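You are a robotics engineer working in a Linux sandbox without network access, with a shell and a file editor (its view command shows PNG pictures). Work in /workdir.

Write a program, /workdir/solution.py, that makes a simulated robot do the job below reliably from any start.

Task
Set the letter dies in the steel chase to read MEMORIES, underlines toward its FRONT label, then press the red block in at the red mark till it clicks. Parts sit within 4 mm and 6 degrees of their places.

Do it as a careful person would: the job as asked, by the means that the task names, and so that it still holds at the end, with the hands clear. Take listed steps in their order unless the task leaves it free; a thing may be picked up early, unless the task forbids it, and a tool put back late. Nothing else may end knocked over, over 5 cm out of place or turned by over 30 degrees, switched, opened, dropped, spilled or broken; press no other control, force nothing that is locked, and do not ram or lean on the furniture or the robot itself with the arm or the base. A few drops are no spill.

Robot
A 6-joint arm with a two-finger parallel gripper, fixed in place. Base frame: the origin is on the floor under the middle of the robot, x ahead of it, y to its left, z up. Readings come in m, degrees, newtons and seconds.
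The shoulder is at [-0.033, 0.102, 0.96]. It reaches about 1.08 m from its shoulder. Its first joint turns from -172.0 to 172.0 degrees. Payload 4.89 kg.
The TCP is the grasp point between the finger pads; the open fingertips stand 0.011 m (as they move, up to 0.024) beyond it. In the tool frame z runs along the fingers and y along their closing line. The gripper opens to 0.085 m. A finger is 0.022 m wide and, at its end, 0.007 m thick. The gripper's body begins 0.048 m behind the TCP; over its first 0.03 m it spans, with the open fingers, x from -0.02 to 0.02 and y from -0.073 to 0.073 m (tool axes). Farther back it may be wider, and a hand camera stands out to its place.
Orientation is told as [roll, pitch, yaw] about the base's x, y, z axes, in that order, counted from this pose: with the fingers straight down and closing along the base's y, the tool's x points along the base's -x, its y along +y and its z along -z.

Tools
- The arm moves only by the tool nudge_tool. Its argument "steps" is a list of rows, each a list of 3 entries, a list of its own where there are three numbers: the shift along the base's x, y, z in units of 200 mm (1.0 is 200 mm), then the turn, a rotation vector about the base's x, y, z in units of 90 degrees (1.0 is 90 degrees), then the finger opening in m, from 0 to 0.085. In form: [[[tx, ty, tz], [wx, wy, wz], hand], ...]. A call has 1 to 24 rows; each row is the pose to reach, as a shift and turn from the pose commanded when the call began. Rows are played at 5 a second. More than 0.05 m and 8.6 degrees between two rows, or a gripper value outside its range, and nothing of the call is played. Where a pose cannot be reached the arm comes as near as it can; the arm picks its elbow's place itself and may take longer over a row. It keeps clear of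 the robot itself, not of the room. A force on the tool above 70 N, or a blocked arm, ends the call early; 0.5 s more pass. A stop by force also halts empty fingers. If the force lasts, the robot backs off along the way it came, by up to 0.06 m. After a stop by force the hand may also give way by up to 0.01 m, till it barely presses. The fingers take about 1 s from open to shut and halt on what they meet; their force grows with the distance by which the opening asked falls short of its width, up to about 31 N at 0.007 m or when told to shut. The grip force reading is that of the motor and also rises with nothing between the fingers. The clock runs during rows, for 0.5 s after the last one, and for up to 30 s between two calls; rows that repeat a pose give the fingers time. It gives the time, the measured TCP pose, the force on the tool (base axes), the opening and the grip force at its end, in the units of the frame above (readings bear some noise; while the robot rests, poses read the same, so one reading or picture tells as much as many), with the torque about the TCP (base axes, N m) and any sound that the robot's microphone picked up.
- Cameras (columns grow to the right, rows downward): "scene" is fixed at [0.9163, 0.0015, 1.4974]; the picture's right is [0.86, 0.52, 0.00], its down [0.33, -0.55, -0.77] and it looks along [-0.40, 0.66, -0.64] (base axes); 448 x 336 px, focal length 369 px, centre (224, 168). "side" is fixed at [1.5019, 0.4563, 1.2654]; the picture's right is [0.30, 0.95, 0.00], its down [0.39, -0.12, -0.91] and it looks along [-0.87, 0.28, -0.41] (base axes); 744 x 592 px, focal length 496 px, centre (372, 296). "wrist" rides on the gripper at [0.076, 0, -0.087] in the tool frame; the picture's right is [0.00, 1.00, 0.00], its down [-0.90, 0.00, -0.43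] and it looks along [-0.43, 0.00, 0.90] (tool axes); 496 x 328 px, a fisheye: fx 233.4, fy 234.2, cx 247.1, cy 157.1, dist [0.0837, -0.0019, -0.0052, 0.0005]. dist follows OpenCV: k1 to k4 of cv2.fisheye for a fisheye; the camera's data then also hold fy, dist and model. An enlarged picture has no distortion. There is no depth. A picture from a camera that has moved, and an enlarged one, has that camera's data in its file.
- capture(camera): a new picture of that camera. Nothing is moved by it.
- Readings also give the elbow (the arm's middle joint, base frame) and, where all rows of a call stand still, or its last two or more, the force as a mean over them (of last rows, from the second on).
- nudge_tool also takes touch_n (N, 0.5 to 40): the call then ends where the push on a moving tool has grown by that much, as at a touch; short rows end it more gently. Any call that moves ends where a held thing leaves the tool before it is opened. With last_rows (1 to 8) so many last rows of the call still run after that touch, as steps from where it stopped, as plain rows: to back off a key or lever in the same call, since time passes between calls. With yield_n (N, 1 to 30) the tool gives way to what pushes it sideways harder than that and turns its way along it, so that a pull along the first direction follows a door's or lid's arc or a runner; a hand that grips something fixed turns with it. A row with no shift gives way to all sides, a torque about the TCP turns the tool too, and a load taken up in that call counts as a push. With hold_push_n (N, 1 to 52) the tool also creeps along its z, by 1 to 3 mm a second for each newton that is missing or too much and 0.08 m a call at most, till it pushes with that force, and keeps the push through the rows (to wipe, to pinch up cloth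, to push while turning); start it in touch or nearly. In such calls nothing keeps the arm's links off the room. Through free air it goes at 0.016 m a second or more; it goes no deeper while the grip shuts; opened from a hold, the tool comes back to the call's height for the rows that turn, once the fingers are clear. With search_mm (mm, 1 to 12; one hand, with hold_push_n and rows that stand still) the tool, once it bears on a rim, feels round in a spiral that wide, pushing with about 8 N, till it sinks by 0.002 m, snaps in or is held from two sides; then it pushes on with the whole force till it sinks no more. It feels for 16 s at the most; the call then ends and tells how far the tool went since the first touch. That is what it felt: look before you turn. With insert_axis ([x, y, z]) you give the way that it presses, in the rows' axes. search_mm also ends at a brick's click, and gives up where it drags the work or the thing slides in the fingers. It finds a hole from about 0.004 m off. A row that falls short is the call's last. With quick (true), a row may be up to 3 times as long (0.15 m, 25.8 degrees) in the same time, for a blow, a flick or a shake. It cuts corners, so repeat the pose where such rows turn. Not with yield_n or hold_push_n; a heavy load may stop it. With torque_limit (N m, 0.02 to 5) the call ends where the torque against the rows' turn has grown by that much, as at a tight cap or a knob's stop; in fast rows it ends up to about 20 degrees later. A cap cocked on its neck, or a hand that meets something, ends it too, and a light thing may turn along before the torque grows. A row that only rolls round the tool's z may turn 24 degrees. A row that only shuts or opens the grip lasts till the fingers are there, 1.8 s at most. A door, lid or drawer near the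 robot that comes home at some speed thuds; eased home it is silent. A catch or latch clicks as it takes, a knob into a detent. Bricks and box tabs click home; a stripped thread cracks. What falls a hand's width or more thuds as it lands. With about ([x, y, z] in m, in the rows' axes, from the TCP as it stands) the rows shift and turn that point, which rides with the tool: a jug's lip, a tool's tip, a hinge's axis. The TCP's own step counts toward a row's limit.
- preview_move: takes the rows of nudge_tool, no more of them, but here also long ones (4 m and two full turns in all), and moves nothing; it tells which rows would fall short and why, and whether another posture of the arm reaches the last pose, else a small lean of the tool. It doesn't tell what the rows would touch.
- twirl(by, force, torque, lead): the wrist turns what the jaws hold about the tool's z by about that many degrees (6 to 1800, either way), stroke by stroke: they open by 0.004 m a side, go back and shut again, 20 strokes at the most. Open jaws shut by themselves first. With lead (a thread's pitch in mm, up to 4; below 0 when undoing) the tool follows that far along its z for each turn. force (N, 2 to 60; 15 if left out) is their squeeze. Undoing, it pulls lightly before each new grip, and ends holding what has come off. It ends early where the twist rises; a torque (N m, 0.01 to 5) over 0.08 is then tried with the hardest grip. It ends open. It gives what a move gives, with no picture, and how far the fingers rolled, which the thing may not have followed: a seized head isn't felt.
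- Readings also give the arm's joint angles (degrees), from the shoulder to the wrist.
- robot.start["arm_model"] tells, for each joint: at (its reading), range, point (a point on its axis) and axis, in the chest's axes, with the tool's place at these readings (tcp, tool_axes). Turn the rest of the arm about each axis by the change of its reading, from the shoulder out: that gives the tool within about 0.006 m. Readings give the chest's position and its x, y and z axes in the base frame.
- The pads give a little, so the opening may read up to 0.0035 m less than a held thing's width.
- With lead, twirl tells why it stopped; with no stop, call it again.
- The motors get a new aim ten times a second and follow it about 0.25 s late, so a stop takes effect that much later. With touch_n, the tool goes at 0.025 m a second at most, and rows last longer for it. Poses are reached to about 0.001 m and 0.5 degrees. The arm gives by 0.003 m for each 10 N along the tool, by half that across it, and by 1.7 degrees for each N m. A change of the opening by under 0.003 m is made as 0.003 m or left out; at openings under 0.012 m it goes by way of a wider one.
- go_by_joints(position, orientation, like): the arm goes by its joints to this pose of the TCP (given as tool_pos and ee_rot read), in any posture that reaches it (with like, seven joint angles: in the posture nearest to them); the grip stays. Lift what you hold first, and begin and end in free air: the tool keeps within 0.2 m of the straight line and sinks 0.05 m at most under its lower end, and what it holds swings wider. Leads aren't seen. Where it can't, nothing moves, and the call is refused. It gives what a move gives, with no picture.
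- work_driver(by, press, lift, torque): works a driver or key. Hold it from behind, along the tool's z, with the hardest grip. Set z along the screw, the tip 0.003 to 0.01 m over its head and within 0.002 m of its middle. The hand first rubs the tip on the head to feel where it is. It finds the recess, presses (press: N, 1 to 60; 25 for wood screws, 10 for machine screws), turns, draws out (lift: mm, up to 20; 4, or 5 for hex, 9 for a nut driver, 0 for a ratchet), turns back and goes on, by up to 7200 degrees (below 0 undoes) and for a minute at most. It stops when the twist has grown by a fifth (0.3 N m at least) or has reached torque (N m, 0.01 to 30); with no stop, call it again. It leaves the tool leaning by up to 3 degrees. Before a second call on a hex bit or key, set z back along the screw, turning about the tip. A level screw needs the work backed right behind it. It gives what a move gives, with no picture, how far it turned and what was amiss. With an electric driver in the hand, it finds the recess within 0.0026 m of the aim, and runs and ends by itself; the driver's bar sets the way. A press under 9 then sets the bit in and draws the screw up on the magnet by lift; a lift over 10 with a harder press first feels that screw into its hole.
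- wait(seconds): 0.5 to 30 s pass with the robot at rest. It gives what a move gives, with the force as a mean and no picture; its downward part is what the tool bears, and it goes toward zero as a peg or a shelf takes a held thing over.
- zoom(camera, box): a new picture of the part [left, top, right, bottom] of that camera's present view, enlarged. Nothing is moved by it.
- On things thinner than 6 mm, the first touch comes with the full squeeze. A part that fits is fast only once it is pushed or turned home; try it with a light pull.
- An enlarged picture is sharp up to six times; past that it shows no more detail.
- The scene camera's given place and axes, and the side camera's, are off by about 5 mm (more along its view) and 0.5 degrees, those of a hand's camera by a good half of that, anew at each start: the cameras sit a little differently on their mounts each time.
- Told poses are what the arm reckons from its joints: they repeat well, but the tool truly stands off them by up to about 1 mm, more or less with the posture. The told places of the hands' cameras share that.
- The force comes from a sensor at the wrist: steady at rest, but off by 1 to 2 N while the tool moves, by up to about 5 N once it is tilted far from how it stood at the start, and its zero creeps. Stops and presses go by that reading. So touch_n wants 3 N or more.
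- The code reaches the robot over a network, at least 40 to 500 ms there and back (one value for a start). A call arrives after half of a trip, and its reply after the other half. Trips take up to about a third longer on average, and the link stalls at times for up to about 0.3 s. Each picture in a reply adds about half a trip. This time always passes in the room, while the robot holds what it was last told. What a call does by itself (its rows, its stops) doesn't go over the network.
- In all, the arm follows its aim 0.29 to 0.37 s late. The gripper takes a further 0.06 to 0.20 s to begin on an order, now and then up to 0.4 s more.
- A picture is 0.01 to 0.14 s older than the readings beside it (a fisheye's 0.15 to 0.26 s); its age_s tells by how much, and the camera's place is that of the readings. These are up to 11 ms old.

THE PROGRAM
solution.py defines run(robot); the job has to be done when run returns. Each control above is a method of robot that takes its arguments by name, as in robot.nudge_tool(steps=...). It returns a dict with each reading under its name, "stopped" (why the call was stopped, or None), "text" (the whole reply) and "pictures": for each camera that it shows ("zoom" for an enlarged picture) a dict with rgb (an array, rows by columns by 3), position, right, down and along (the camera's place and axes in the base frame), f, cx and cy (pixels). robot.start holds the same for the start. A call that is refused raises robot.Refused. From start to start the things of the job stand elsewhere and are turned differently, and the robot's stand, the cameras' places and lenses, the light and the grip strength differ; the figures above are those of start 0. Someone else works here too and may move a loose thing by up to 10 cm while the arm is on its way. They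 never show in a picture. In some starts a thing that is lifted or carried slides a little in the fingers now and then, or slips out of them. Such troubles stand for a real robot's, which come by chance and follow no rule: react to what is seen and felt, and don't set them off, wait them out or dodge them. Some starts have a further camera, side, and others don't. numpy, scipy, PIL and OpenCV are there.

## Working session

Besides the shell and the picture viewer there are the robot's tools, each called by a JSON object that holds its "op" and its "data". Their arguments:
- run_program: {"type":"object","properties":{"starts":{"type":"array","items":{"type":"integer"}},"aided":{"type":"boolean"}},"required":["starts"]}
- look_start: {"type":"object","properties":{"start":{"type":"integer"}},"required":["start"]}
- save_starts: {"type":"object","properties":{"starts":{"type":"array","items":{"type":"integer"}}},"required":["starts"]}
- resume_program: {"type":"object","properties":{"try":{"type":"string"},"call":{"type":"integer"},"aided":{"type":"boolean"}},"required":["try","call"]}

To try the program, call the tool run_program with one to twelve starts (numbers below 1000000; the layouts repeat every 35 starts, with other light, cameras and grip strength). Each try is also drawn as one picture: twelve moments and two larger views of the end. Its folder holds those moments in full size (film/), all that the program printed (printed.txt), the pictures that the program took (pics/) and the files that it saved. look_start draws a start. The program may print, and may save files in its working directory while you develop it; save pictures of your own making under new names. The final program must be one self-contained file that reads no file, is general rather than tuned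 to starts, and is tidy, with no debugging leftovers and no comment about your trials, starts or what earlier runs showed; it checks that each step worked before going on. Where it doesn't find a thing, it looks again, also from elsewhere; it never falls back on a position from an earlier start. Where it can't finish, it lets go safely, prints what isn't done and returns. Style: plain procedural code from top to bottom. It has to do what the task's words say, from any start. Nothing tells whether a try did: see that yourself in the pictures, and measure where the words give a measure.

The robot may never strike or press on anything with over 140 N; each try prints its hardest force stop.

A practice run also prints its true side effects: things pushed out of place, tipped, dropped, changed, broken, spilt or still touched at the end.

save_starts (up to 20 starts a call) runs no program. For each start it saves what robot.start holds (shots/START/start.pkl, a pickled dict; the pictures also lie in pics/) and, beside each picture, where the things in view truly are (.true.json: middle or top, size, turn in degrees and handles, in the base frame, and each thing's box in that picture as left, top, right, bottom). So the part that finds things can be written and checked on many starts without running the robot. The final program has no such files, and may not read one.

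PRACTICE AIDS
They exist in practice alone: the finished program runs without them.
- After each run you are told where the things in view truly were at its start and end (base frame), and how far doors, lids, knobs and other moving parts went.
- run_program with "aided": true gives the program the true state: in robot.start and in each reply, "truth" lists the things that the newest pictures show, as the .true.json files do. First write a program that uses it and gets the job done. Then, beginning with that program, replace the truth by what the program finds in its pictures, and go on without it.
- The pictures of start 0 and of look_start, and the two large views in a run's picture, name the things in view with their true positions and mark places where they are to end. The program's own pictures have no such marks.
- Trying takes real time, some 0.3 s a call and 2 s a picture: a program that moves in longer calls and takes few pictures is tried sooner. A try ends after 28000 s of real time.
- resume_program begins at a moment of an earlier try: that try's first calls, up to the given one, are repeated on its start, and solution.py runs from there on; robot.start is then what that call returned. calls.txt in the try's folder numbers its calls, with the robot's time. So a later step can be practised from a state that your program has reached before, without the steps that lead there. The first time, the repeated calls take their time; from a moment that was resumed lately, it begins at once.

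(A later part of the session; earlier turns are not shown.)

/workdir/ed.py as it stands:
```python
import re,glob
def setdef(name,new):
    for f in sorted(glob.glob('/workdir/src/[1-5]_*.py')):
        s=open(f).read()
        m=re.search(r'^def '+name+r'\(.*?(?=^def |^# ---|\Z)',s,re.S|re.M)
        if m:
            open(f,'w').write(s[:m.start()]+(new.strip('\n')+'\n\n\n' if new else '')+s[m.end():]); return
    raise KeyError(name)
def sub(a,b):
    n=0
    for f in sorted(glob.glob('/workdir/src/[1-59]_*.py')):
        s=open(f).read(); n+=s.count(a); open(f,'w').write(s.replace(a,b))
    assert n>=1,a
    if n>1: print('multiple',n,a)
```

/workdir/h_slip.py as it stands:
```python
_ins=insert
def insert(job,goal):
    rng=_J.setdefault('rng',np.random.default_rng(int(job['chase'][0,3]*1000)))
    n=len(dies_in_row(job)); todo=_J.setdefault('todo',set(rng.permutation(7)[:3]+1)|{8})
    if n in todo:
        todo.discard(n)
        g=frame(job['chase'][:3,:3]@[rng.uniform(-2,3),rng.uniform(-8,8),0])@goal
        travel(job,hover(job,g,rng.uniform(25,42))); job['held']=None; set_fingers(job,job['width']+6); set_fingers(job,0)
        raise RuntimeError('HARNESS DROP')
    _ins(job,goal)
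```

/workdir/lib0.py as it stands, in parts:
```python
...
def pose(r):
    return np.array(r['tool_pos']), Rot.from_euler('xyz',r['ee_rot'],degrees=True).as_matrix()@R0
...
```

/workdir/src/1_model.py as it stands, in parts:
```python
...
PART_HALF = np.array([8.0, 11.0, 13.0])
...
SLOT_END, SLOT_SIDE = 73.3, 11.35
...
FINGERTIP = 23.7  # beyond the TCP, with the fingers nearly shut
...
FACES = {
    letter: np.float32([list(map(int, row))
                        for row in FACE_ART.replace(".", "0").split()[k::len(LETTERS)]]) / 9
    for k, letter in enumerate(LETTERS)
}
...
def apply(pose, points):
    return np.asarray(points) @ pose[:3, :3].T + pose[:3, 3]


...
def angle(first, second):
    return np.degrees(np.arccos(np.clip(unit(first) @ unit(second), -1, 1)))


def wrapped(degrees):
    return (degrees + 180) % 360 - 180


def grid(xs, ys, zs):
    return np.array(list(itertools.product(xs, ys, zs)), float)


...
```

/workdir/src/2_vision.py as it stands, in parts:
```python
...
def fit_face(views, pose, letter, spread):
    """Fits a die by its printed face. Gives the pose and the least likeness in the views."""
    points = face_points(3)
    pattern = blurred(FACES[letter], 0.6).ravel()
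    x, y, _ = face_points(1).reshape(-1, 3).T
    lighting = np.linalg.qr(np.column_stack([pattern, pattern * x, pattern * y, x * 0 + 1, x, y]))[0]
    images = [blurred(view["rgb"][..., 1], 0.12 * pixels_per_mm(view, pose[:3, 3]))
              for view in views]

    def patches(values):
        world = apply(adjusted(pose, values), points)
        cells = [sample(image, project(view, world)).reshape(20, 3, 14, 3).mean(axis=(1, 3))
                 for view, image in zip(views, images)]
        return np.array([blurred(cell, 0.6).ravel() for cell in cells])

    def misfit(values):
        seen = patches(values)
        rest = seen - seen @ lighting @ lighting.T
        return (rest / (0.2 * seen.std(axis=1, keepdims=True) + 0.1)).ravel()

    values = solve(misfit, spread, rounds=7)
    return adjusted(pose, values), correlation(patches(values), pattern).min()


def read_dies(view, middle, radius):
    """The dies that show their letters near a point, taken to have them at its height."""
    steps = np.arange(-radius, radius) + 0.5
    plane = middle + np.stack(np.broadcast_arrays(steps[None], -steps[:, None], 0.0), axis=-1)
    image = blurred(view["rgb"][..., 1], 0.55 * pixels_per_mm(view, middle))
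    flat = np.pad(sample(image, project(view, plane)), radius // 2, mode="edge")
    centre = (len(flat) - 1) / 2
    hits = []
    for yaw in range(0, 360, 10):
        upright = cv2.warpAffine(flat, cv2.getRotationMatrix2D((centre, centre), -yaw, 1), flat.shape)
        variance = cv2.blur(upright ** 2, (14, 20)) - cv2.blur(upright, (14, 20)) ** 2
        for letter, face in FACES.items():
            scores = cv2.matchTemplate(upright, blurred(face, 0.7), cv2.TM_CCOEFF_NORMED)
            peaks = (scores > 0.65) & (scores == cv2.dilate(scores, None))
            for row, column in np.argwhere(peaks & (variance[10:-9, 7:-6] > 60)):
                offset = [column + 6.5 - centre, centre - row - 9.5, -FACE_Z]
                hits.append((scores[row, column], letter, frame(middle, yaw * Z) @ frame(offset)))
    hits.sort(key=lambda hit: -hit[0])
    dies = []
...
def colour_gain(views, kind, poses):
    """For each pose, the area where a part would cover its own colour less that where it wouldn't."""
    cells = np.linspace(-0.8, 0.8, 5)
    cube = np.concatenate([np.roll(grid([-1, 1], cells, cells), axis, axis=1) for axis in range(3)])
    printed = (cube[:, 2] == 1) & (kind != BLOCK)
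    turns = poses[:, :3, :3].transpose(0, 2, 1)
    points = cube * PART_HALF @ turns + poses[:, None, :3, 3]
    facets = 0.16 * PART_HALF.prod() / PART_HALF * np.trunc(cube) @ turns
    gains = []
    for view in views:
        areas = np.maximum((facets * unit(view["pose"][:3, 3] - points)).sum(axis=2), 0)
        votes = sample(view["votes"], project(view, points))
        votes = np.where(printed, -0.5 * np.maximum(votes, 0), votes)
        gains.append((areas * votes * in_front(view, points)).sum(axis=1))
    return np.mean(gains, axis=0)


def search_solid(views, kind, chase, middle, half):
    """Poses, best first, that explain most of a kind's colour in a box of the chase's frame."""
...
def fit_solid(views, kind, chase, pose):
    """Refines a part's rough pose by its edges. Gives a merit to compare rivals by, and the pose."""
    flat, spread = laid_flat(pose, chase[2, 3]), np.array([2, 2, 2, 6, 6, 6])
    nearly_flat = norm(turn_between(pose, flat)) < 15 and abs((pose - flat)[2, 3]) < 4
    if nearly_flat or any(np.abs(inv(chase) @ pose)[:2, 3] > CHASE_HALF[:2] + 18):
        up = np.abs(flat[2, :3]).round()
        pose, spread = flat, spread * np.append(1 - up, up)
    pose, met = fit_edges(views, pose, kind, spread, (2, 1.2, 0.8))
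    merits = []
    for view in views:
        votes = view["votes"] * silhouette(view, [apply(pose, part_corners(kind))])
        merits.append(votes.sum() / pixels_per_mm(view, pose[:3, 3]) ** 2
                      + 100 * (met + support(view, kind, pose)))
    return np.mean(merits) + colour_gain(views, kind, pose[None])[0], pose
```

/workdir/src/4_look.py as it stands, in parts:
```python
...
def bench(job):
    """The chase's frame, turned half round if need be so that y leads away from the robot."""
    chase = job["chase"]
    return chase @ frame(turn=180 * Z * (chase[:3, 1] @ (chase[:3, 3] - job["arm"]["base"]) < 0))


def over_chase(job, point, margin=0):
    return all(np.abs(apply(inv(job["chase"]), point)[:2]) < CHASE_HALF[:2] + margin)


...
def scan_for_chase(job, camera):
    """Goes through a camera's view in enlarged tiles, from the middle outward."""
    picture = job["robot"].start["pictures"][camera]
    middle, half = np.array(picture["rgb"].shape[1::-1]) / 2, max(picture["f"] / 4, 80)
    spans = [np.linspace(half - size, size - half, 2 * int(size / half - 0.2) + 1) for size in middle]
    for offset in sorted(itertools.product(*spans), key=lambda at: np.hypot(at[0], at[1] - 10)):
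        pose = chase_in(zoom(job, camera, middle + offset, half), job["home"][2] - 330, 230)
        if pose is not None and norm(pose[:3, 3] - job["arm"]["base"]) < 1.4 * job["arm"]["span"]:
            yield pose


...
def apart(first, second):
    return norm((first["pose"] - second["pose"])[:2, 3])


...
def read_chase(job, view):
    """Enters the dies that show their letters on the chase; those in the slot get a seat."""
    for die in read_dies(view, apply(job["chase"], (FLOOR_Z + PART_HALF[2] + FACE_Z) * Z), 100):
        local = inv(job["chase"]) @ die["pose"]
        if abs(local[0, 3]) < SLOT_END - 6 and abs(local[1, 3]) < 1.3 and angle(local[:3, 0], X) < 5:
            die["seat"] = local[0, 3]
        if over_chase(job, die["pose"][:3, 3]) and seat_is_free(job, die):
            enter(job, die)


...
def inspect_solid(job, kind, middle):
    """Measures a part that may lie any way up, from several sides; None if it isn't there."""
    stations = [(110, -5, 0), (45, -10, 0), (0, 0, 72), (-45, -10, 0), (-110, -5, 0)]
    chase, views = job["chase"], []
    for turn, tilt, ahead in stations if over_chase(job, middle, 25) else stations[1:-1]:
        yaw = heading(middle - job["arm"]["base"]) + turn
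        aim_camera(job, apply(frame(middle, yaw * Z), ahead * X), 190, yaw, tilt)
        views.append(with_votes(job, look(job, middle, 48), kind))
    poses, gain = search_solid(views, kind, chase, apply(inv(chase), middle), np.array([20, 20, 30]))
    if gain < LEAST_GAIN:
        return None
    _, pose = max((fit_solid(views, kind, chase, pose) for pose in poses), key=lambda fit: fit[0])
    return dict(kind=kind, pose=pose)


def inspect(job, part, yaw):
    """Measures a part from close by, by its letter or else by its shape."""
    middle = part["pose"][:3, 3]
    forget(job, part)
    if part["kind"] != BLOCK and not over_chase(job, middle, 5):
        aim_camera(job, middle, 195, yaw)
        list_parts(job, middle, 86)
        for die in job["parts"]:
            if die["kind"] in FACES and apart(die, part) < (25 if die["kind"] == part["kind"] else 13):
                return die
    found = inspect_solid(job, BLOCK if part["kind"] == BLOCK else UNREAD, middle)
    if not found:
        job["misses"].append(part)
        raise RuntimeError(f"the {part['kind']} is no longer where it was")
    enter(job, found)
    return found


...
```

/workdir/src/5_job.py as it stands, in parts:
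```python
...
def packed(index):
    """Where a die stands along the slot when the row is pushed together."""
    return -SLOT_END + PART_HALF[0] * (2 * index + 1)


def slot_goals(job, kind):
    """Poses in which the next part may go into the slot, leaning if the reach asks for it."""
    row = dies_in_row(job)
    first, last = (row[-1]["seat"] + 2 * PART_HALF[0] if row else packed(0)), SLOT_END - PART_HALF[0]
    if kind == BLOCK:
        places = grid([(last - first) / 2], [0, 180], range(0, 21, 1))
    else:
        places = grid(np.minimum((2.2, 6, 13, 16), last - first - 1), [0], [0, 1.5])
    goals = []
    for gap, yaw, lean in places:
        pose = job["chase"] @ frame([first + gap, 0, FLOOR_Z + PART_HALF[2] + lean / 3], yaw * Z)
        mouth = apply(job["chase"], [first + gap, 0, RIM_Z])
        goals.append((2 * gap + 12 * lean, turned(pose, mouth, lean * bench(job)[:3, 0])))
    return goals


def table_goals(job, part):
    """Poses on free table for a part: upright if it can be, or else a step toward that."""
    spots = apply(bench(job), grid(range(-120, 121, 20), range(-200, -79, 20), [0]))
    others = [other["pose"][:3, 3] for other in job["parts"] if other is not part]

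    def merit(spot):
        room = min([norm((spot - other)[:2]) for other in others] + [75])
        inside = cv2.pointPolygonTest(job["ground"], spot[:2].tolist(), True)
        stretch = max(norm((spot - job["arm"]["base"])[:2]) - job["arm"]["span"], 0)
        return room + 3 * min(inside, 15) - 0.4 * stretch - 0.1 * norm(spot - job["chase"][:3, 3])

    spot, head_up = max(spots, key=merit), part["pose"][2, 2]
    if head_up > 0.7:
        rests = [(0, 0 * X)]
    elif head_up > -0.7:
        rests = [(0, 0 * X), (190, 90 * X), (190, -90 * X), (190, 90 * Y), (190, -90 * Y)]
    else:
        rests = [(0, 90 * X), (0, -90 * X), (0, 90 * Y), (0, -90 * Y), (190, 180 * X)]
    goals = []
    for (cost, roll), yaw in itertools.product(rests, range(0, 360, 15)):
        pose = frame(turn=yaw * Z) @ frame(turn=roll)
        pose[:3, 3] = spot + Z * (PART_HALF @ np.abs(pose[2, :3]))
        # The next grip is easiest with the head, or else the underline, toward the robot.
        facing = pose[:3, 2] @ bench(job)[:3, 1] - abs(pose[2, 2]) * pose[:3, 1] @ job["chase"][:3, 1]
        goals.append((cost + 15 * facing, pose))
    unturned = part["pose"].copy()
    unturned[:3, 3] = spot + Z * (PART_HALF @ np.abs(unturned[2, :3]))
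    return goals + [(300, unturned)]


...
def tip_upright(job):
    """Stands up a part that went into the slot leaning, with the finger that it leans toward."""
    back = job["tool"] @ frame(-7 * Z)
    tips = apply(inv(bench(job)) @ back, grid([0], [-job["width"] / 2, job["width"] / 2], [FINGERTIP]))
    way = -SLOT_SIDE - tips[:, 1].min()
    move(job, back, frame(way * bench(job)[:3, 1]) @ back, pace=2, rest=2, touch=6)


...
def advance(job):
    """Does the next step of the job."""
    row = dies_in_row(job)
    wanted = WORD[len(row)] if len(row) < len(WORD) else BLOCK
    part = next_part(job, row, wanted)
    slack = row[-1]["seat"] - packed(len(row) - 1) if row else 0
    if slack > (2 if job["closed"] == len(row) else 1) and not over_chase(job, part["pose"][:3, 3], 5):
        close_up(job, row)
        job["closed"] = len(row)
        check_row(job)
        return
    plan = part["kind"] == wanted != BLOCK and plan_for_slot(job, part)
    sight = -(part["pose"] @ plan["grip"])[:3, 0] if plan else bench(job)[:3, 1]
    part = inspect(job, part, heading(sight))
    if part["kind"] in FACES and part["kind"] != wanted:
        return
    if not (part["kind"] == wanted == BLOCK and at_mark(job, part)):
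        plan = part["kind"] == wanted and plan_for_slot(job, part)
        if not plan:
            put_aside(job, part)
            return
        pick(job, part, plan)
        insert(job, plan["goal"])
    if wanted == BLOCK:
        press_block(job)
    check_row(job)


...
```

```bash
cd /workdir && cat > e5.py <<'E'
from ed import *
setdef('wrapped','')
open('off.py','a').write('def wrapped(d): return (d+180)%360-180\n')
sub('''    lighting = np.linalg.qr(np.column_stack([pattern, pattern * x, pattern * y, x * 0 + 1, x, y]))[0]
''','''    shadings = np.column_stack([pattern, pattern * x, pattern * y, np.ones_like(x), x, y])
    lighting, _ = np.linalg.qr(shadings)
''')
sub('''        upright = cv2.warpAffine(flat, cv2.getRotationMatrix2D((centre, centre), -yaw, 1), flat.shape)
''','''        turn = cv2.getRotationMatrix2D((centre, centre), -yaw, 1)
        upright = cv2.warpAffine(flat, turn, flat.shape)
''')
sub("For each pose, the area where a part would cover its own colour less that where it wouldn't.","For each pose, the area where a part would cover its own colour less the rest of it.")
sub("Refines a part's rough pose by its edges. Gives a merit to compare rivals by, and the pose.","Refines a part's rough pose by its edges. Gives the fit's merit and the pose.")
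sub('''    spans = [np.linspace(half - size, size - half, 2 * int(size / half - 0.2) + 1) for size in middle]
''','''    spans = [np.linspace(half - size, size - half, 2 * int(size / half - 0.2) + 1)
             for size in middle]
''')
sub('''        if abs(local[0, 3]) < SLOT_END - 6 and abs(local[1, 3]) < 1.3 and angle(local[:3, 0], X) < 5:
''','''        if all(np.abs(local[:2, 3]) < [SLOT_END - 6, 1.3]) and angle(local[:3, 0], X) < 5:
''')
sub('''    poses, gain = search_solid(views, kind, chase, apply(inv(chase), middle), np.array([20, 20, 30]))
''','''    leeway = np.array([20, 20, 30])
    poses, gain = search_solid(views, kind, chase, apply(inv(chase), middle), leeway)
''')
sub('''            if die["kind"] in FACES and apart(die, part) < (25 if die["kind"] == part["kind"] else 13):
''','''            leeway = 25 if die["kind"] == part["kind"] else 13
            if die["kind"] in FACES and apart(die, part) < leeway:
''')
sub('''    first, last = (row[-1]["seat"] + 2 * PART_HALF[0] if row else packed(0)), SLOT_END - PART_HALF[0]
''','''    first = row[-1]["seat"] + 2 * PART_HALF[0] if row else packed(0)
    last = SLOT_END - PART_HALF[0]
''')
sub('''        facing = pose[:3, 2] @ bench(job)[:3, 1] - abs(pose[2, 2]) * pose[:3, 1] @ job["chase"][:3, 1]
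''','''        facing = pose[:3, 2] @ bench(job)[:3, 1]
        facing -= abs(pose[2, 2]) * pose[:3, 1] @ job["chase"][:3, 1]
''')
sub('''    tips = apply(inv(bench(job)) @ back, grid([0], [-job["width"] / 2, job["width"] / 2], [FINGERTIP]))
    way = -SLOT_SIDE - tips[:, 1].min()
''','''    tips = grid([0], [-job["width"] / 2, job["width"] / 2], [FINGERTIP])
    way = -SLOT_SIDE - apply(inv(bench(job)) @ back, tips)[:, 1].min()
''')
sub('''    if slack > (2 if job["closed"] == len(row) else 1) and not over_chase(job, part["pose"][:3, 3], 5):
''','''    allowed = 2 if job["closed"] == len(row) else 1
    if slack > allowed and not over_chase(job, part["pose"][:3, 3], 5):
''')
E
python3 e5.py; awk 'length>100{print FILENAME": "FNR": "$0}' src/[1-5]_*.py; ./build.sh h_slip.py && tail -c 300 src/5_job.py
```

```text
)
        except (RuntimeError, robot.Refused) as trouble:
            print(f"Looking again, as {trouble}.")
            troubles, upset = troubles + 1, True
    if job["held"]:
        let_go(job)
    print(f"Not done: {len(dies_in_row(job))} of {len(WORD)} dies are set, and they aren't locked.")
```

{"op": "run_program", "data": {"starts": [25,11,20,22], "aided": true}}

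```text
start 25: the program ran to its end; ended at 975 s after 463 calls; force stops 0; side effects: none; picture: runs/019_start25/film.png
truly, at the start (base frame, m): steel chase middle [0.753, 0.594, 0.769], turned -42.0 degrees; letter die middle [0.715, 0.486, 0.773], turned -30.0 degrees; letter die middle [0.637, 0.567, 0.773], turned -24.0 degrees; letter die middle [0.532, 0.53, 0.773], turned -37.0 degrees; letter die middle [0.701, 0.54, 0.773], turned 61.0 degrees; letter die middle [0.57, 0.646, 0.773], turned -25.0 degrees; letter die middle [0.677, 0.431, 0.773], turned -111.0 degrees; letter die middle [0.6, 0.607, 0.773], turned 83.0 degrees; letter die middle [0.62, 0.67, 0.773], turned -21.0 degrees; locking block middle [0.842, 0.459, 0.773], turned -80.0 degrees
truly, at the end (base frame, m): steel chase middle [0.753, 0.595, 0.769], turned -42.0 degrees; letter die middle [0.705, 0.638, 0.781], turned -42.0 degrees; letter die middle [0.717, 0.627, 0.781], turned -42.0 degrees; letter die middle [0.729, 0.617, 0.781], turned -42.0 degrees; letter die middle [0.741, 0.606, 0.781], turned -42.0 degrees; letter die middle [0.753, 0.595, 0.781], turned -42.0 degrees; letter die middle [0.764, 0.585, 0.781], turned -42.0 degrees; letter die middle [0.777, 0.574, 0.781], turned -42.0 degrees; letter die middle [0.788, 0.563, 0.781], turned -42.0 degrees; locking block middle [0.802, 0.552, 0.781], turned 138.0 degrees; card tag middle [0.976, 0.762, 0.761], turned -53.0 degrees; card tag middle [0.932, 0.824, 0.761], turned -47.0 degrees; card tag middle [1.026, 0.706, 0.761], turned -48.0 degrees; tulle piece middle [0.865, 0.92, 0.763], its own corners [[0.795, 0.933, 0.76], [0.869, 0.855, 0.76], [0.933, 0.906, 0.76], [0.859, 0.984,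 0.76]], 100% lying open; window frame middle [0.581, 0.924, 0.761], turned -54.0 degrees; large tulle bow middle [1.111, 0.415, 0.956], its own corners [[1.141, 0.365, 0.947], [1.102, 0.424, 0.978], [1.09, 0.435, 0.924], [1.082, 0.46, 0.932]], 33% lying open
truly, parts that move: album cover turns from 0 (shut) to 255 (open) degrees: 24.8 at the start, 24.8 to 24.8 on the way, 24.8 at the end; striped album page turns from 0 (shut) to 255 (open) degrees: 9.3 at the start, 9.3 to 9.3 on the way, 9.3 at the end; flowered album page turns from 0 (shut) to 255 (open) degrees: 9.6 at the start, 9.6 to 9.6 on the way, 9.6 at the end; dotted album page turns from 0 (shut) to 255 (open) degrees: 2.8 at the start, 2.8 to 2.8 on the way, 2.8 at the end
80 Looking again, as HARNESS DROP.
106    TEXT 106 stopped in row 3: the held thing left the tool; the commanded pose is now the measured one
106 Looking again, as a part has slipped out of the fingers.
173 Looking again, as the fallen die is no longer where it was.
222 Looking again, as HARNESS DROP.
247    TEXT 247 stopped in row 7: the held thing left the tool; the commanded pose is now the measured one
247 Looking again, as a part has slipped out of the fingers.
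333 Looking again, as HARNESS DROP.
434 Looking again, as HARNESS DROP.
456    TEXT 456 heard: snap
463 Done: the chase reads MEMORIES and the red block has clicked in.

start 11: the program ran to its end; ended at 904 s after 437 calls; force stops 0; side effects: none; picture: runs/019_start11/film.png
truly, at the start (base frame, m): steel chase middle [0.795, 0.627, 0.769], turned -64.0 degrees; letter die middle [0.721, 0.481, 0.773], turned -7.0 degrees; letter die middle [0.717, 0.564, 0.773], turned -97.0 degrees; letter die middle [0.569, 0.647, 0.773], turned -114.0 degrees; letter die middle [0.681, 0.595, 0.773], turned 48.0 degrees; letter die middle [0.661, 0.552, 0.773], turned -76.0 degrees; letter die middle [0.799, 0.408, 0.773], turned -112.0 degrees; letter die middle [0.775, 0.495, 0.773], turned 143.0 degrees; letter die middle [0.633, 0.651, 0.773], turned -21.0 degrees; locking block middle [0.838, 0.439, 0.768], turned -132.0 degrees
truly, at the end (base frame, m): steel chase middle [0.795, 0.627, 0.769], turned -64.0 degrees; letter die middle [0.767, 0.686, 0.781], turned -64.0 degrees; letter die middle [0.774, 0.671, 0.781], turned -64.0 degrees; letter die middle [0.781, 0.657, 0.781], turned -64.0 degrees; letter die middle [0.788, 0.642, 0.781], turned -64.0 degrees; letter die middle [0.795, 0.628, 0.781], turned -64.0 degrees; letter die middle [0.802, 0.614, 0.781], turned -64.0 degrees; letter die middle [0.809, 0.599, 0.781], turned -64.0 degrees; letter die middle [0.816, 0.585, 0.781], turned -64.0 degrees; locking block middle [0.824, 0.569, 0.781], turned 116.0 degrees; card tag middle [1.03, 0.814, 0.761], turned -48.0 degrees; card tag middle [0.981, 0.872, 0.761], turned -42.0 degrees; card tag middle [1.085, 0.763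, 0.761], turned -43.0 degrees; window frame middle [0.623, 0.942, 0.761], turned -49.0 degrees; tulle piece middle [0.907, 0.962, 0.763], its own corners [[0.836, 0.969, 0.76], [0.917, 0.897, 0.76], [0.976, 0.954, 0.76], [0.895, 1.025, 0.76]], 100% lying open; window backing middle [0.701, 1.017, 0.761], turned -44.0 degrees
truly, parts that move: album cover turns from 0 (shut) to 255 (open) degrees: 24.8 at the start, 24.8 to 24.8 on the way, 24.8 at the end; striped album page turns from 0 (shut) to 255 (open) degrees: 9.3 at the start, 9.3 to 9.3 on the way, 9.3 at the end; flowered album page turns from 0 (shut) to 255 (open) degrees: 9.6 at the start, 9.6 to 9.6 on the way, 9.6 at the end; dotted album page turns from 0 (shut) to 255 (open) degrees: 2.8 at the start, 2.8 to 2.8 on the way, 2.8 at the end
71 Looking again, as HARNESS DROP.
228 Looking again, as HARNESS DROP.
293 Looking again, as HARNESS DROP.
409 Looking again, as HARNESS DROP.
430    TEXT 430 heard: snap
437 Done: the chase reads MEMORIES and the red block has clicked in.

start 20: the program ran to its end; ended at 778 s after 362 calls; force stops 0; side effects: none; picture: runs/019_start20/film.png
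truly, at the start (base frame, m): steel chase middle [0.741, 0.426, 0.769], turned -47.0 degrees; letter die middle [0.768, 0.24, 0.773], turned -95.0 degrees; letter die middle [0.853, 0.347, 0.773], turned 5.0 degrees; letter die middle [0.65, 0.372, 0.773], turned -49.0 degrees; letter die middle [0.734, 0.284, 0.773], turned -58.0 degrees; letter die middle [0.591, 0.334, 0.773], turned -66.0 degrees; letter die middle [0.743, 0.176, 0.773], turned -172.0 degrees; letter die middle [0.623, 0.408, 0.773], turned 137.0 degrees; letter die middle [0.573, 0.467, 0.773], turned 0.0 degrees; locking block middle [0.786, 0.298, 0.773], turned -8.0 degrees
truly, at the end (base frame, m): steel chase middle [0.741, 0.426, 0.769], turned -47.0 degrees; letter die middle [0.719, 0.45, 0.781], turned -47.0 degrees; letter die middle [0.708, 0.462, 0.781], turned -47.0 degrees; letter die middle [0.697, 0.474, 0.781], turned -47.0 degrees; letter die middle [0.73, 0.438, 0.781], turned -47.0 degrees; letter die middle [0.74, 0.427, 0.781], turned -47.0 degrees; letter die middle [0.752, 0.415, 0.781], turned -47.0 degrees; letter die middle [0.763, 0.404, 0.781], turned -47.0 degrees; letter die middle [0.773, 0.392, 0.781], turned -47.0 degrees; locking block middle [0.785, 0.379, 0.781], turned -47.0 degrees; window frame middle [0.634, 0.748, 0.761], turned -54.0 degrees; card tag middle [0.984, 0.647, 0.761], turned -47.0 degrees; card tag middle [1.028, 0.584, 0.761], turned -53.0 degrees; card tag middle [1.078, 0.529, 0.761], turned -48.0 degrees; tulle piece middle [0.918, 0.743, 0.763], its own corners [[0.848, 0.756, 0.76], [0.922, 0.678, 0.76], [0.986, 0.729, 0.76], [0.913, 0.807, 0.76]], 100% lying open; window backing middle [0.718, 0.816, 0.761], turned -49.0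 degrees
truly, parts that move: album cover turns from 0 (shut) to 255 (open) degrees: 24.8 at the start, 24.8 to 24.8 on the way, 24.8 at the end; striped album page turns from 0 (shut) to 255 (open) degrees: 9.3 at the start, 9.3 to 9.3 on the way, 9.3 at the end; flowered album page turns from 0 (shut) to 255 (open) degrees: 9.6 at the start, 9.6 to 9.6 on the way, 9.6 at the end
52 Looking again, as HARNESS DROP.
175 Looking again, as HARNESS DROP.
228 Looking again, as HARNESS DROP.
289 Looking again, as HARNESS DROP.
355    TEXT 355 heard: snap
362 Done: the chase reads MEMORIES and the red block has clicked in.

start 22: the program ran to its end; ended at 918 s after 418 calls; force stops 0; side effects: none; picture: runs/019_start22/film.png
truly, at the start (base frame, m): steel chase middle [0.762, 0.508, 0.769], turned -69.0 degrees; letter die middle [0.694, 0.356, 0.773], turned -57.0 degrees; letter die middle [0.649, 0.606, 0.773], turned -72.0 degrees; letter die middle [0.573, 0.572, 0.773], turned -42.0 degrees; letter die middle [0.661, 0.493, 0.773], turned -111.0 degrees; letter die middle [0.596, 0.494, 0.773], turned -47.0 degrees; letter die middle [0.801, 0.35, 0.773], turned 171.0 degrees; letter die middle [0.574, 0.444, 0.773], turned -135.0 degrees; letter die middle [0.68, 0.655, 0.773], turned -13.0 degrees; locking block middle [0.862, 0.371, 0.768], turned -140.0 degrees
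truly, at the end (base frame, m): steel chase middle [0.762, 0.508, 0.769], turned -69.0 degrees; letter die middle [0.739, 0.569, 0.781], turned -69.0 degrees; letter die middle [0.744, 0.554, 0.781], turned -69.0 degrees; letter die middle [0.75, 0.539, 0.781], turned -69.0 degrees; letter die middle [0.756, 0.524, 0.781], turned -69.0 degrees; letter die middle [0.761, 0.509, 0.781], turned -69.0 degrees; letter die middle [0.767, 0.494, 0.781], turned -69.0 degrees; letter die middle [0.773, 0.479, 0.781], turned -69.0 degrees; letter die middle [0.779, 0.464, 0.781], turned -69.0 degrees; locking block middle [0.785, 0.447, 0.781], turned -68.0 degrees; card tag middle [0.994, 0.709, 0.761], turned -52.0 degrees; card tag middle [0.949, 0.77, 0.761], turned -46.0 degrees; card tag middle [1.045, 0.654, 0.761], turned -47.0 degrees; tulle piece middle [0.882, 0.865, 0.763], its own corners [[0.811, 0.877, 0.76], [0.887, 0.8, 0.76], [0.95, 0.853, 0.76], [0.875, 0.929, 0.76]], 100% lying open; window frame middle [0.597, 0.866, 0.761], turned -53.0 degrees; window backing middle [0.68, 0.935, 0.761], turned -48.0 degrees
truly, parts that move: album cover turns from 0 (shut) to 255 (open) degrees: 24.8 at the start, 24.8 to 24.8 on the way, 24.8 at the end
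66 Looking again, as HARNESS DROP.
193 Looking again, as HARNESS DROP.
258 Looking again, as HARNESS DROP.
360 Looking again, as HARNESS DROP.
411    TEXT 411 heard: snap
418 Done: the chase reads MEMORIES and the red block has clicked in.
```

```bash
cd /workdir && ./build.sh final && wc solution.py && grep -n -i -E "debug|harness|truth|open\(|imwrite|pickle" solution.py; python -c "import ast;ast.parse(open('solution.py').read())" && cat build.sh
```

```text
 1463  8387 66326 solution.py
#!/bin/bash
# build.sh [final|extra files]
cd /workdir
if [ "$1" = final ]; then cat src/[1-5]_*.py > solution.py; else cat src/[1-5]_*.py src/9_debug.py "$@" > solution.py; fi
python3 -m py_compile solution.py
```

```bash
cd /workdir && sed -n 1,420p solution.py
```

```text
"""Sets the letter dies in the chase to read MEMORIES and locks them with the red block.

Lengths are in millimetres and angles in degrees; poses are 4 x 4 matrices in the base frame.
The chase's frame lies on the table under the middle of its slot, x in the reading direction
and the FRONT label toward -y. A part (die or block) has its frame at its middle, with the
axes of the chase once it is in place.
"""
import itertools

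import cv2
import numpy as np
from numpy.linalg import inv, norm
from scipy import ndimage
from scipy.spatial.transform import Rotation

WORD = "MEMORIES"
BLOCK = "red block"
UNREAD = "fallen die"
X, Y, Z = np.eye(3)
FAR = 10000.0

PART_HALF = np.array([8.0, 11.0, 13.0])
FACE_Z = 13.7
PART_BOX = np.array([-PART_HALF, [*PART_HALF[:2], FACE_Z]])
BLOCK_CHAMFER, DIE_CHAMFER = 2.0, 0.6

CHASE_HALF = np.array([95.3, 31.2, 9.3])
FLOOR_Z, RIM_Z, LABEL_Z = 8.0, 18.1, 18.6
SLOT_END, SLOT_SIDE = 73.3, 11.35
LABEL = (-85.5, 85.5, -27.7, -14.5)
RED_MARK = (57.2, 73.15, -26.6, -15.65)
MARK_MIDDLE = np.array([65.15, -21.1, LABEL_Z])

FINGERTIP = 23.7  # beyond the TCP, with the fingers nearly shut
WIDE = 85.0
TRAVEL_Z = 90.0  # of the TCP over the table
HAND_MARGIN = 2.2
REACH_MARGIN = 5.0
EDGE_GRIP_COST = 500.0
LEAST_GAIN = 50.0  # square millimetres of its colour that make a part count as seen
MOST_STEPS, MOST_TROUBLES = 120, 24

# The pale share (in ninths) of each square millimetre of the dies' faces.
LETTERS = "MEORIS"
FACE_ART = """
.............. .............. .............. .............. .............. ..............
.............. ..4444444444.. .............. .............. .....5993..... ....356653....
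.1221....222.. ..9999999999.. ....356652.... .2999999974... .....5993..... ..2899999981..
.3997....9991. ..9986666666.. ..179999995... .29999999995.. .....5993..... ..8994236996..
.39991..39991. ..996......... ..7984125994.. .2993...1799.. .....5993..... .1995....675..
.39794..59791. ..996......... .2992....599.. .2993....3991. .....5993..... .1996.........
.39697..87791. ..9972222221.. .597.....1992. .2993....5991. .....5993..... ..7998531.....
.395691294791. ..9999999994.. .696......993. .19965556996.. .....5993..... ..179999984...
.395394591791. ..9998888883.. .696......993. .1999999995... .....5993..... ....25799996..
.39519677.791. ..996......... .498.....1992. .199644798.... .....5993..... ........38992.
.395.6995.791. ..996......... .2993....698.. .1993..1995... .....5993..... .123.....3993.
.396.3992.791. ..996......... ..6995236993.. .1993...5992.. .....5993..... .5993....4992.
.395.198..791. ..99877777772. ...69999994... .1993....898.. .....5993..... .19997557998..
..1...11...1.. ..99999999993. ....245541.... .1883....3884. .....5993..... ..2899999971..
.............. ..33333333331. .............. .............. .....5993..... ....244431....
.............. .............. .............. .............. .............. ..............
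.............. .............. .............. .............. .............. ..............
.277777777772. .277777777772. .277777777772. .277777777772. .277777777772. .277777777772.
.399999999993. .399999999993. .399999999993. .399999999993. .399999999993. .399999999993.
.............. .............. .............. .............. .............. ..............
"""
FACES = {
    letter: np.float32([list(map(int, row))
                        for row in FACE_ART.replace(".", "0").split()[k::len(LETTERS)]]) / 9
    for k, letter in enumerate(LETTERS)
}


# ---------------------------------------------------------------- geometry

def unit(vectors):
    return vectors / np.maximum(norm(vectors, axis=-1, keepdims=True), 1e-9)


def frame(position=(0, 0, 0), turn=(0, 0, 0)):
    pose = np.eye(4)
    pose[:3, :3] = cv2.Rodrigues(np.radians(np.array(turn, float)))[0]
    pose[:3, 3] = position
    return pose


def frames(positions, turns):
    poses = np.tile(np.eye(4), (len(positions), 1, 1))
    poses[:, :3, :3] = Rotation.from_rotvec(turns, degrees=True).as_matrix()
    poses[:, :3, 3] = positions
    return poses


def apply(pose, points):
    return np.asarray(points) @ pose[:3, :3].T + pose[:3, 3]


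def turned(pose, pivot, turn):
    return frame(pivot, turn) @ frame(-pivot) @ pose


def turn_between(first, second):
    return Rotation.from_matrix(second[:3, :3] @ first[:3, :3].T).as_rotvec(degrees=True)


def heading(vector):
    return np.degrees(np.arctan2(vector[1], vector[0]))


def angle(first, second):
    return np.degrees(np.arccos(np.clip(unit(first) @ unit(second), -1, 1)))


def grid(xs, ys, zs):
    return np.array(list(itertools.product(xs, ys, zs)), float)


def rectangle(left, right, front, back, z):
    return np.array([[left, front, z], [right, front, z], [right, back, z], [left, back, z]])


def sides(corners):
    return np.stack([corners, np.roll(corners, -1, axis=0)], axis=1)


def placed(pose, boxes):
    """Boxes, given by two corners in a pose's frame, each as its middle and three half edges."""
    halves = np.abs(boxes[:, 1] - boxes[:, 0])[:, :, None] / 2 * pose[:3, :3].T
    return np.concatenate([apply(pose, boxes.mean(axis=1, keepdims=True)), halves], axis=1)


def least_gap(first, second):
    """The least gap between two sets of placed boxes, by their separating axes."""
    first, second = np.broadcast_arrays(first[:, None], second[None])
    edges = np.concatenate([first[:, :, 1:], second[:, :, 1:]], axis=2)
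    crossed = np.cross(edges[:, :, :3].repeat(3, axis=2), edges[:, :, [3, 4, 5] * 3])
    axes = unit(np.concatenate([edges, crossed], axis=2))
    apart = np.abs((axes * (first - second)[:, :, :1]).sum(axis=3))
    return (apart - np.abs(axes @ edges.swapaxes(2, 3)).sum(axis=3)).max(axis=2).min()


def chase_boxes():
    x, y, _ = CHASE_HALF
    walls = np.array([[[-x, SLOT_SIDE, 0], [x, y, RIM_Z]], [[SLOT_END, -y, 0], [x, y, RIM_Z]]])
    return np.concatenate([walls, walls * [-1, -1, 1], [[[-x, -y, 0], [x, y, FLOOR_Z]]]])


def chase_edges():
    x, y, _ = CHASE_HALF
    outlines = [rectangle(*LABEL, LABEL_Z), rectangle(*RED_MARK, LABEL_Z),
                rectangle(-SLOT_END, SLOT_END, -SLOT_SIDE, SLOT_SIDE, RIM_Z),
                rectangle(-x, x, -y, y, RIM_Z)]
    return np.concatenate([sides(outline) for outline in outlines])


def part_corners(kind):
    """Three rings of corners: the foot, the upper end of its chamfer, and the head."""
    x, y, z = PART_HALF
    cut = BLOCK_CHAMFER if kind == BLOCK else DIE_CHAMFER
    return np.array([rectangle(cut - x, x - cut, cut - y, y - cut, -z),
                     rectangle(-x, x, -y, y, cut - z), rectangle(-x, x, -y, y, z)])


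def part_edges(kind, eye):
    """The edges of a part that are seen from a point in its own frame."""
    corners = part_corners(kind).reshape(-1, 3)
    faces = [[3, 2, 1, 0], [8, 9, 10, 11]]
    faces += [[ring + k, ring + (k + 1) % 4, ring + 4 + (k + 1) % 4, ring + 4 + k]
              for ring in (0, 4) for k in range(4)]
    pairs = set()
    for face in faces:
        a, b, c = corners[face[:3]]
        if np.cross(b - a, c - b) @ (eye - a) > 0:
            pairs |= {tuple(sorted(pair)) for pair in zip(face, face[1:] + face[:1])}
    return corners[np.array(sorted(pairs))]


def solve(residuals, spread, rounds=3):
    """Robust least squares near zero; spread is each unknown's likely size (0 fixes it)."""
    spread = np.array(spread, float)
    free = spread > 0
    prior = 1 / spread[free] ** 2
    values = np.zeros(len(spread))
    for _ in range(rounds):
        misfit = residuals(values)
        slopes = np.array([(residuals(values + step) - misfit) / 0.15
                           for step in 0.15 * np.eye(len(spread))[free]])
        weighted = slopes / (1 + (misfit / 2) ** 2)
        values[free] -= np.linalg.solve(weighted @ slopes.T + np.diag(prior),
                                        weighted @ misfit + prior * values[free])
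    return values


def adjusted(pose, values):
    return pose @ frame(values[:3], values[3:])


# ---------------------------------------------------------------- pictures

def make_view(picture, mount):
    """A picture with its camera's pose; mount corrects the pose that is told."""
    axes = np.column_stack([picture[name] for name in ("right", "down", "along")])
    told = frame(1000 * np.array(picture["position"]),
                 Rotation.from_matrix(axes).as_rotvec(degrees=True))
    rgb = np.float32(picture["rgb"])
    return dict(picture, rgb=rgb, told=told, pose=told @ mount,
                hidden=0 * rgb[..., 0], depth=0 * rgb[..., 0] + FAR)


def fisheye_radius(view, off_axis):
    return off_axis * np.polyval([*view["dist"][::-1], 1], off_axis ** 2)


def project(view, points):
    local = (points - view["pose"][:3, 3]) @ view["pose"][:3, :3]
    across, depth = local[..., :2], local[..., 2:]
    if view.get("model") == "fisheye":
        off_axis = np.arctan2(norm(across, axis=-1, keepdims=True), depth)
        flat = unit(across) * fisheye_radius(view, off_axis)
    else:
        flat = across / np.maximum(depth, 1)
    return flat * [view["f"], view.get("fy", view["f"])] + [view["cx"], view["cy"]]


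def ray(view, pixel):
    flat = (np.array(pixel) - [view["cx"], view["cy"]]) / [view["f"], view.get("fy", view["f"])]
    if view.get("model") == "fisheye":
        angles = np.linspace(0, 1.5, 300)
        flat = unit(flat) * np.tan(np.interp(norm(flat), fisheye_radius(view, angles), angles))
    return view["pose"][:3, :3] @ unit(np.append(flat, 1))


def at_height(view, pixel, z):
    eye, way = view["pose"][:3, 3], ray(view, pixel)
    return eye + way * (z - eye[2]) / min(way[2], -0.05)


def pixels_per_mm(view, point):
    return view["f"] / norm(point - view["pose"][:3, 3])


def sample(image, pixels, outside=0.0):
    where = np.float32(pixels.reshape(-1, pixels.shape[-2], 2) - 0.5)
    values = cv2.remap(image, where, None, cv2.INTER_LINEAR, borderValue=outside)
    return values.reshape(pixels.shape[:-1] + image.shape[2:])


def in_front(view, points):
    """Which points lie before all that is known to stand in a view."""
    depth = sample(view["depth"], project(view, points))
    return norm(points - view["pose"][:3, 3], axis=-1) < depth + 1


def blurred(image, sigma):
    return cv2.GaussianBlur(image, (0, 0), max(float(sigma), 0.2))


def correlation(values, pattern):
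    values = values - values.mean(axis=-1, keepdims=True)
    return unit(values) @ unit(pattern - pattern.mean())


def silhouette(view, solids):
    """A mask of what the convex solids, each given by its corners, cover in a view."""
    mask = np.zeros(view["rgb"].shape[:2], np.uint8)
    for corners in solids:
        pixels = np.clip(project(view, corners.reshape(-1, 3)) - 0.5, -9000, 9000)
        cv2.fillConvexPoly(mask, cv2.convexHull(np.int32(16 * pixels)), 1, shift=4)
    return mask


def box_depth(view, pose, box):
    """How far each pixel's ray goes until it meets a box, which is given by two corners."""
    rows, columns = np.indices(view["depth"].shape) + 0.5
    rays = unit(np.dstack([columns - view["cx"], rows - view["cy"], 0 * rows + view["f"]]))
    eye = inv(pose) @ view["pose"]
    crossings = (box[:, None, None] - eye[:3, 3]) / (rays @ eye[:3, :3].T + 1e-9)
    enters, leaves = crossings.min(axis=0).max(axis=2), crossings.max(axis=0).min(axis=2)
    return np.float32(np.where(enters < leaves, enters, FAR))


def solids_of(parts):
    return [apply(part["pose"], part_corners(part["kind"]) * 1.08) for part in parts]


def redness(view):
    red, green, blue = cv2.split(blurred(view["rgb"], 0.7))
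    return (red - green - np.abs(green - blue)) / (red + green + blue + 30)


def colour_mask(view, kind):
    """The pixels that have the red of the block, or the brass of the dies."""
    if kind == BLOCK:
        return redness(view) > 0.15
    red, green, blue = cv2.split(blurred(view["rgb"], 1))
    return ((green - blue) / (green + blue + 16) > 0.45) & (green > 0.4 * red) & (green < 1.2 * red)


# ---------------------------------------------------------------- fitting models to pictures

def trace_edges(view, pose, edges, reach):
    """Seeks a model's edges up to reach from where they are expected in a view."""
    scale = pixels_per_mm(view, pose[:3, 3])
    points, ways = [], []
    for start, end in edges:
        count = int(norm(end - start) / 1.5)
        points += [start + (end - start) * (k + 1) / (count + 1) for k in range(count)]
        ways += [unit(end - start)] * count
    points, ways = np.array(points), np.array(ways)
    pixels = project(view, apply(pose, points))
    along = unit(project(view, apply(pose, points + ways)) - pixels)
    normals = along[:, ::-1] * [-1, 1]
    steps = np.arange(-reach * scale - 2.5, reach * scale + 2.6, 0.25)
    lines = pixels[:, None] + steps[:, None] * normals[:, None]
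    profile = np.mean([sample(view["rgb"], lines + k * along[:, None]) for k in range(-2, 3)], 0)
    contrast = norm(ndimage.gaussian_filter1d(profile, 4, axis=1, order=1), axis=2)[:, 6:-6]
    best = contrast.argmax(axis=1)
    in_sight = sample(view["hidden"], lines, outside=1.0).max(axis=1) < 0.5
    in_sight &= in_front(view, apply(pose, points))
    found = in_sight & (contrast.max(axis=1) > 0.25) & (best > 0) & (best < contrast.shape[1] - 1)
    pixels = pixels + steps[best + 6, None] * normals
    return dict(points=points[found], normals=normals[found], pixels=pixels[found],
                noise=max(0.4, 0.12 * scale), expected=in_sight.sum())


def edge_misfit(view, pose, trace):
    offsets = project(view, apply(pose, trace["points"])) - trace["pixels"]
    return (offsets * trace["normals"]).sum(axis=1) / trace["noise"]


def fit_edges(views, pose, kind, spread, reaches=(2.5, 1.5, 1.2)):
    """Fits a part, or the chase for kind None. Gives the pose and the share of edges met."""
    for reach in reaches:
        traces = []
        for view in views:
            eye = apply(inv(pose), view["pose"][:3, 3])
            edges = part_edges(kind, eye) if kind else chase_edges()
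            traces.append(trace_edges(view, pose, edges, reach))

        def misfit(values):
            return np.concatenate([edge_misfit(view, adjusted(pose, values), trace)
                                   for view, trace in zip(views, traces)])

        pose = adjusted(pose, solve(misfit, spread))
    met = np.sum(np.abs(misfit(np.zeros(6))) < 2.5)
    return pose, met / max(sum(trace["expected"] for trace in traces), 20)


def support(view, kind, pose):
    """How strongly a view bears out the edges, and the letter, of a part at this pose."""
    ends = project(view, apply(pose, part_edges(kind, apply(inv(pose), view["pose"][:3, 3]))))
    ways = ends[:, 1] - ends[:, 0]
    pixels = np.linspace(ends[:, 0], ends[:, 1], 14, axis=1)[:, 1:-1]
    across = unit(ways[:, None, ::-1]) * [-1, 1] * 0.7 * pixels_per_mm(view, pose[:3, 3])
    inner, outer = (np.sqrt(sample(view["rgb"], pixels + side * across)) for side in (1, -1))
    jumps = norm((inner - outer).reshape(-1, 3, 4, 3).mean(axis=2), axis=2)
    strength = np.average(np.log1p(2 * jumps).mean(axis=1), weights=norm(ways, axis=1))
    if kind in FACES:
        face = np.sqrt(sample(view["rgb"], project(view, apply(pose, face_points(1))))[..., 1])
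        strength += correlation(blurred(face, 0.6).ravel(), blurred(FACES[kind], 0.6).ravel())
    return strength


def fit_mount(views, chases):
    """Finds how the wrist camera sits from several views and the chase's pose in each."""
    traces = [trace_edges(view, pose, chase_edges(), 0.8) for view, pose in zip(views, chases)]

    def misfit(values):
        mount, chase = adjusted(frame(), values[:6]), adjusted(chases[0], values[6:])
        return np.concatenate([edge_misfit(dict(view, pose=view["told"] @ mount), chase, trace)
                               for view, trace in zip(views, traces)])

    values = solve(misfit, [3, 3, 3, 0.3, 0.3, 0.3, 10, 10, 10, 0, 0, 2], rounds=25)
    met = np.mean(np.abs(misfit(values)) < 2.5)
    return adjusted(frame(), values[:6]), adjusted(chases[0], values[6:]), met


def spot_chase(view, height, leeway):
    """The likeliest pose of the chase near a height, from its mark and label, with its score."""
    shades = [(grid([*range(-44, 54, 8), 77, 82], [-24, -18.5], [LABEL_Z]), 1.0),
              (grid([-83, -75, -67, -59, -51], [-26, -16], [LABEL_Z]), 0.85),
              (grid([-83.5], [-24, -22, -20, -18], [LABEL_Z]), 0.85),
              (grid([-79, -72, -65, -58, -51], [-21], [LABEL_Z]), 0.6),
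              (grid([61, 65, 69], [-23, -19], [LABEL_Z]), 0.15),
              (grid([-93, -90.5, -88, 89, 92], [-25, -21, -17], [RIM_Z]), 0.3),
              (grid(range(-66, 67, 12), [-30, -12, -5, 6], [RIM_Z]), 0.25)]
    points = np.concatenate([group for group, _ in shades]) - MARK_MIDDLE
    pattern = np.concatenate([np.full(len(group), shade) for group, shade in shades])
    yaws = np.arange(0, 360, 1.5)
    fans = np.array([apply(frame(turn=yaw * Z), points) for yaw in yaws])
    red = blurred(redness(view), 0.8) * (view["hidden"] == 0)
    green = blurred(view["rgb"][..., 1], 0.5)
    marks = []
    for level in (0.06, 0.2):
        blobs, count = ndimage.label(red > level)
        numbers = np.arange(1, count + 1)
        for number in numbers[np.argsort(-ndimage.sum(red ** 3, blobs, numbers))[:12]]:
            rows, columns = np.nonzero(blobs == number)
            way = ray(view, [columns.mean() + 0.5, rows.mean() + 0.5])
            marks.append((way, len(rows), red[rows, columns].max()))
    best = (0.0, None)
    for way, area, vividness in marks:
        for distance in np.geomspace(120, 2400, 150):
            mark = view["pose"][:3, 3] + way * distance
            expected = -175 * way[2] * (view["f"] / distance) ** 2
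            if abs(mark[2] - LABEL_Z - height) > leeway or not 0.3 * expected < area < 4 * expected:
                continue
            values = sample(green, project(view, mark + fans), outside=128.0)
            scores = correlation(values, pattern) + min(vividness, 0.3)
            if scores.max() > best[0]:
                best = (scores.max(), frame(mark, yaws[scores.argmax()] * Z) @ frame(-MARK_MIDDLE))
    return best


def face_points(fineness):
    xs = (np.arange(14 * fineness) + 0.5) / fineness - 7
    ys = 10 - (np.arange(20 * fineness) + 0.5) / fineness
    return np.stack(np.broadcast_arrays(xs[None], ys[:, None], FACE_Z), axis=-1)
```

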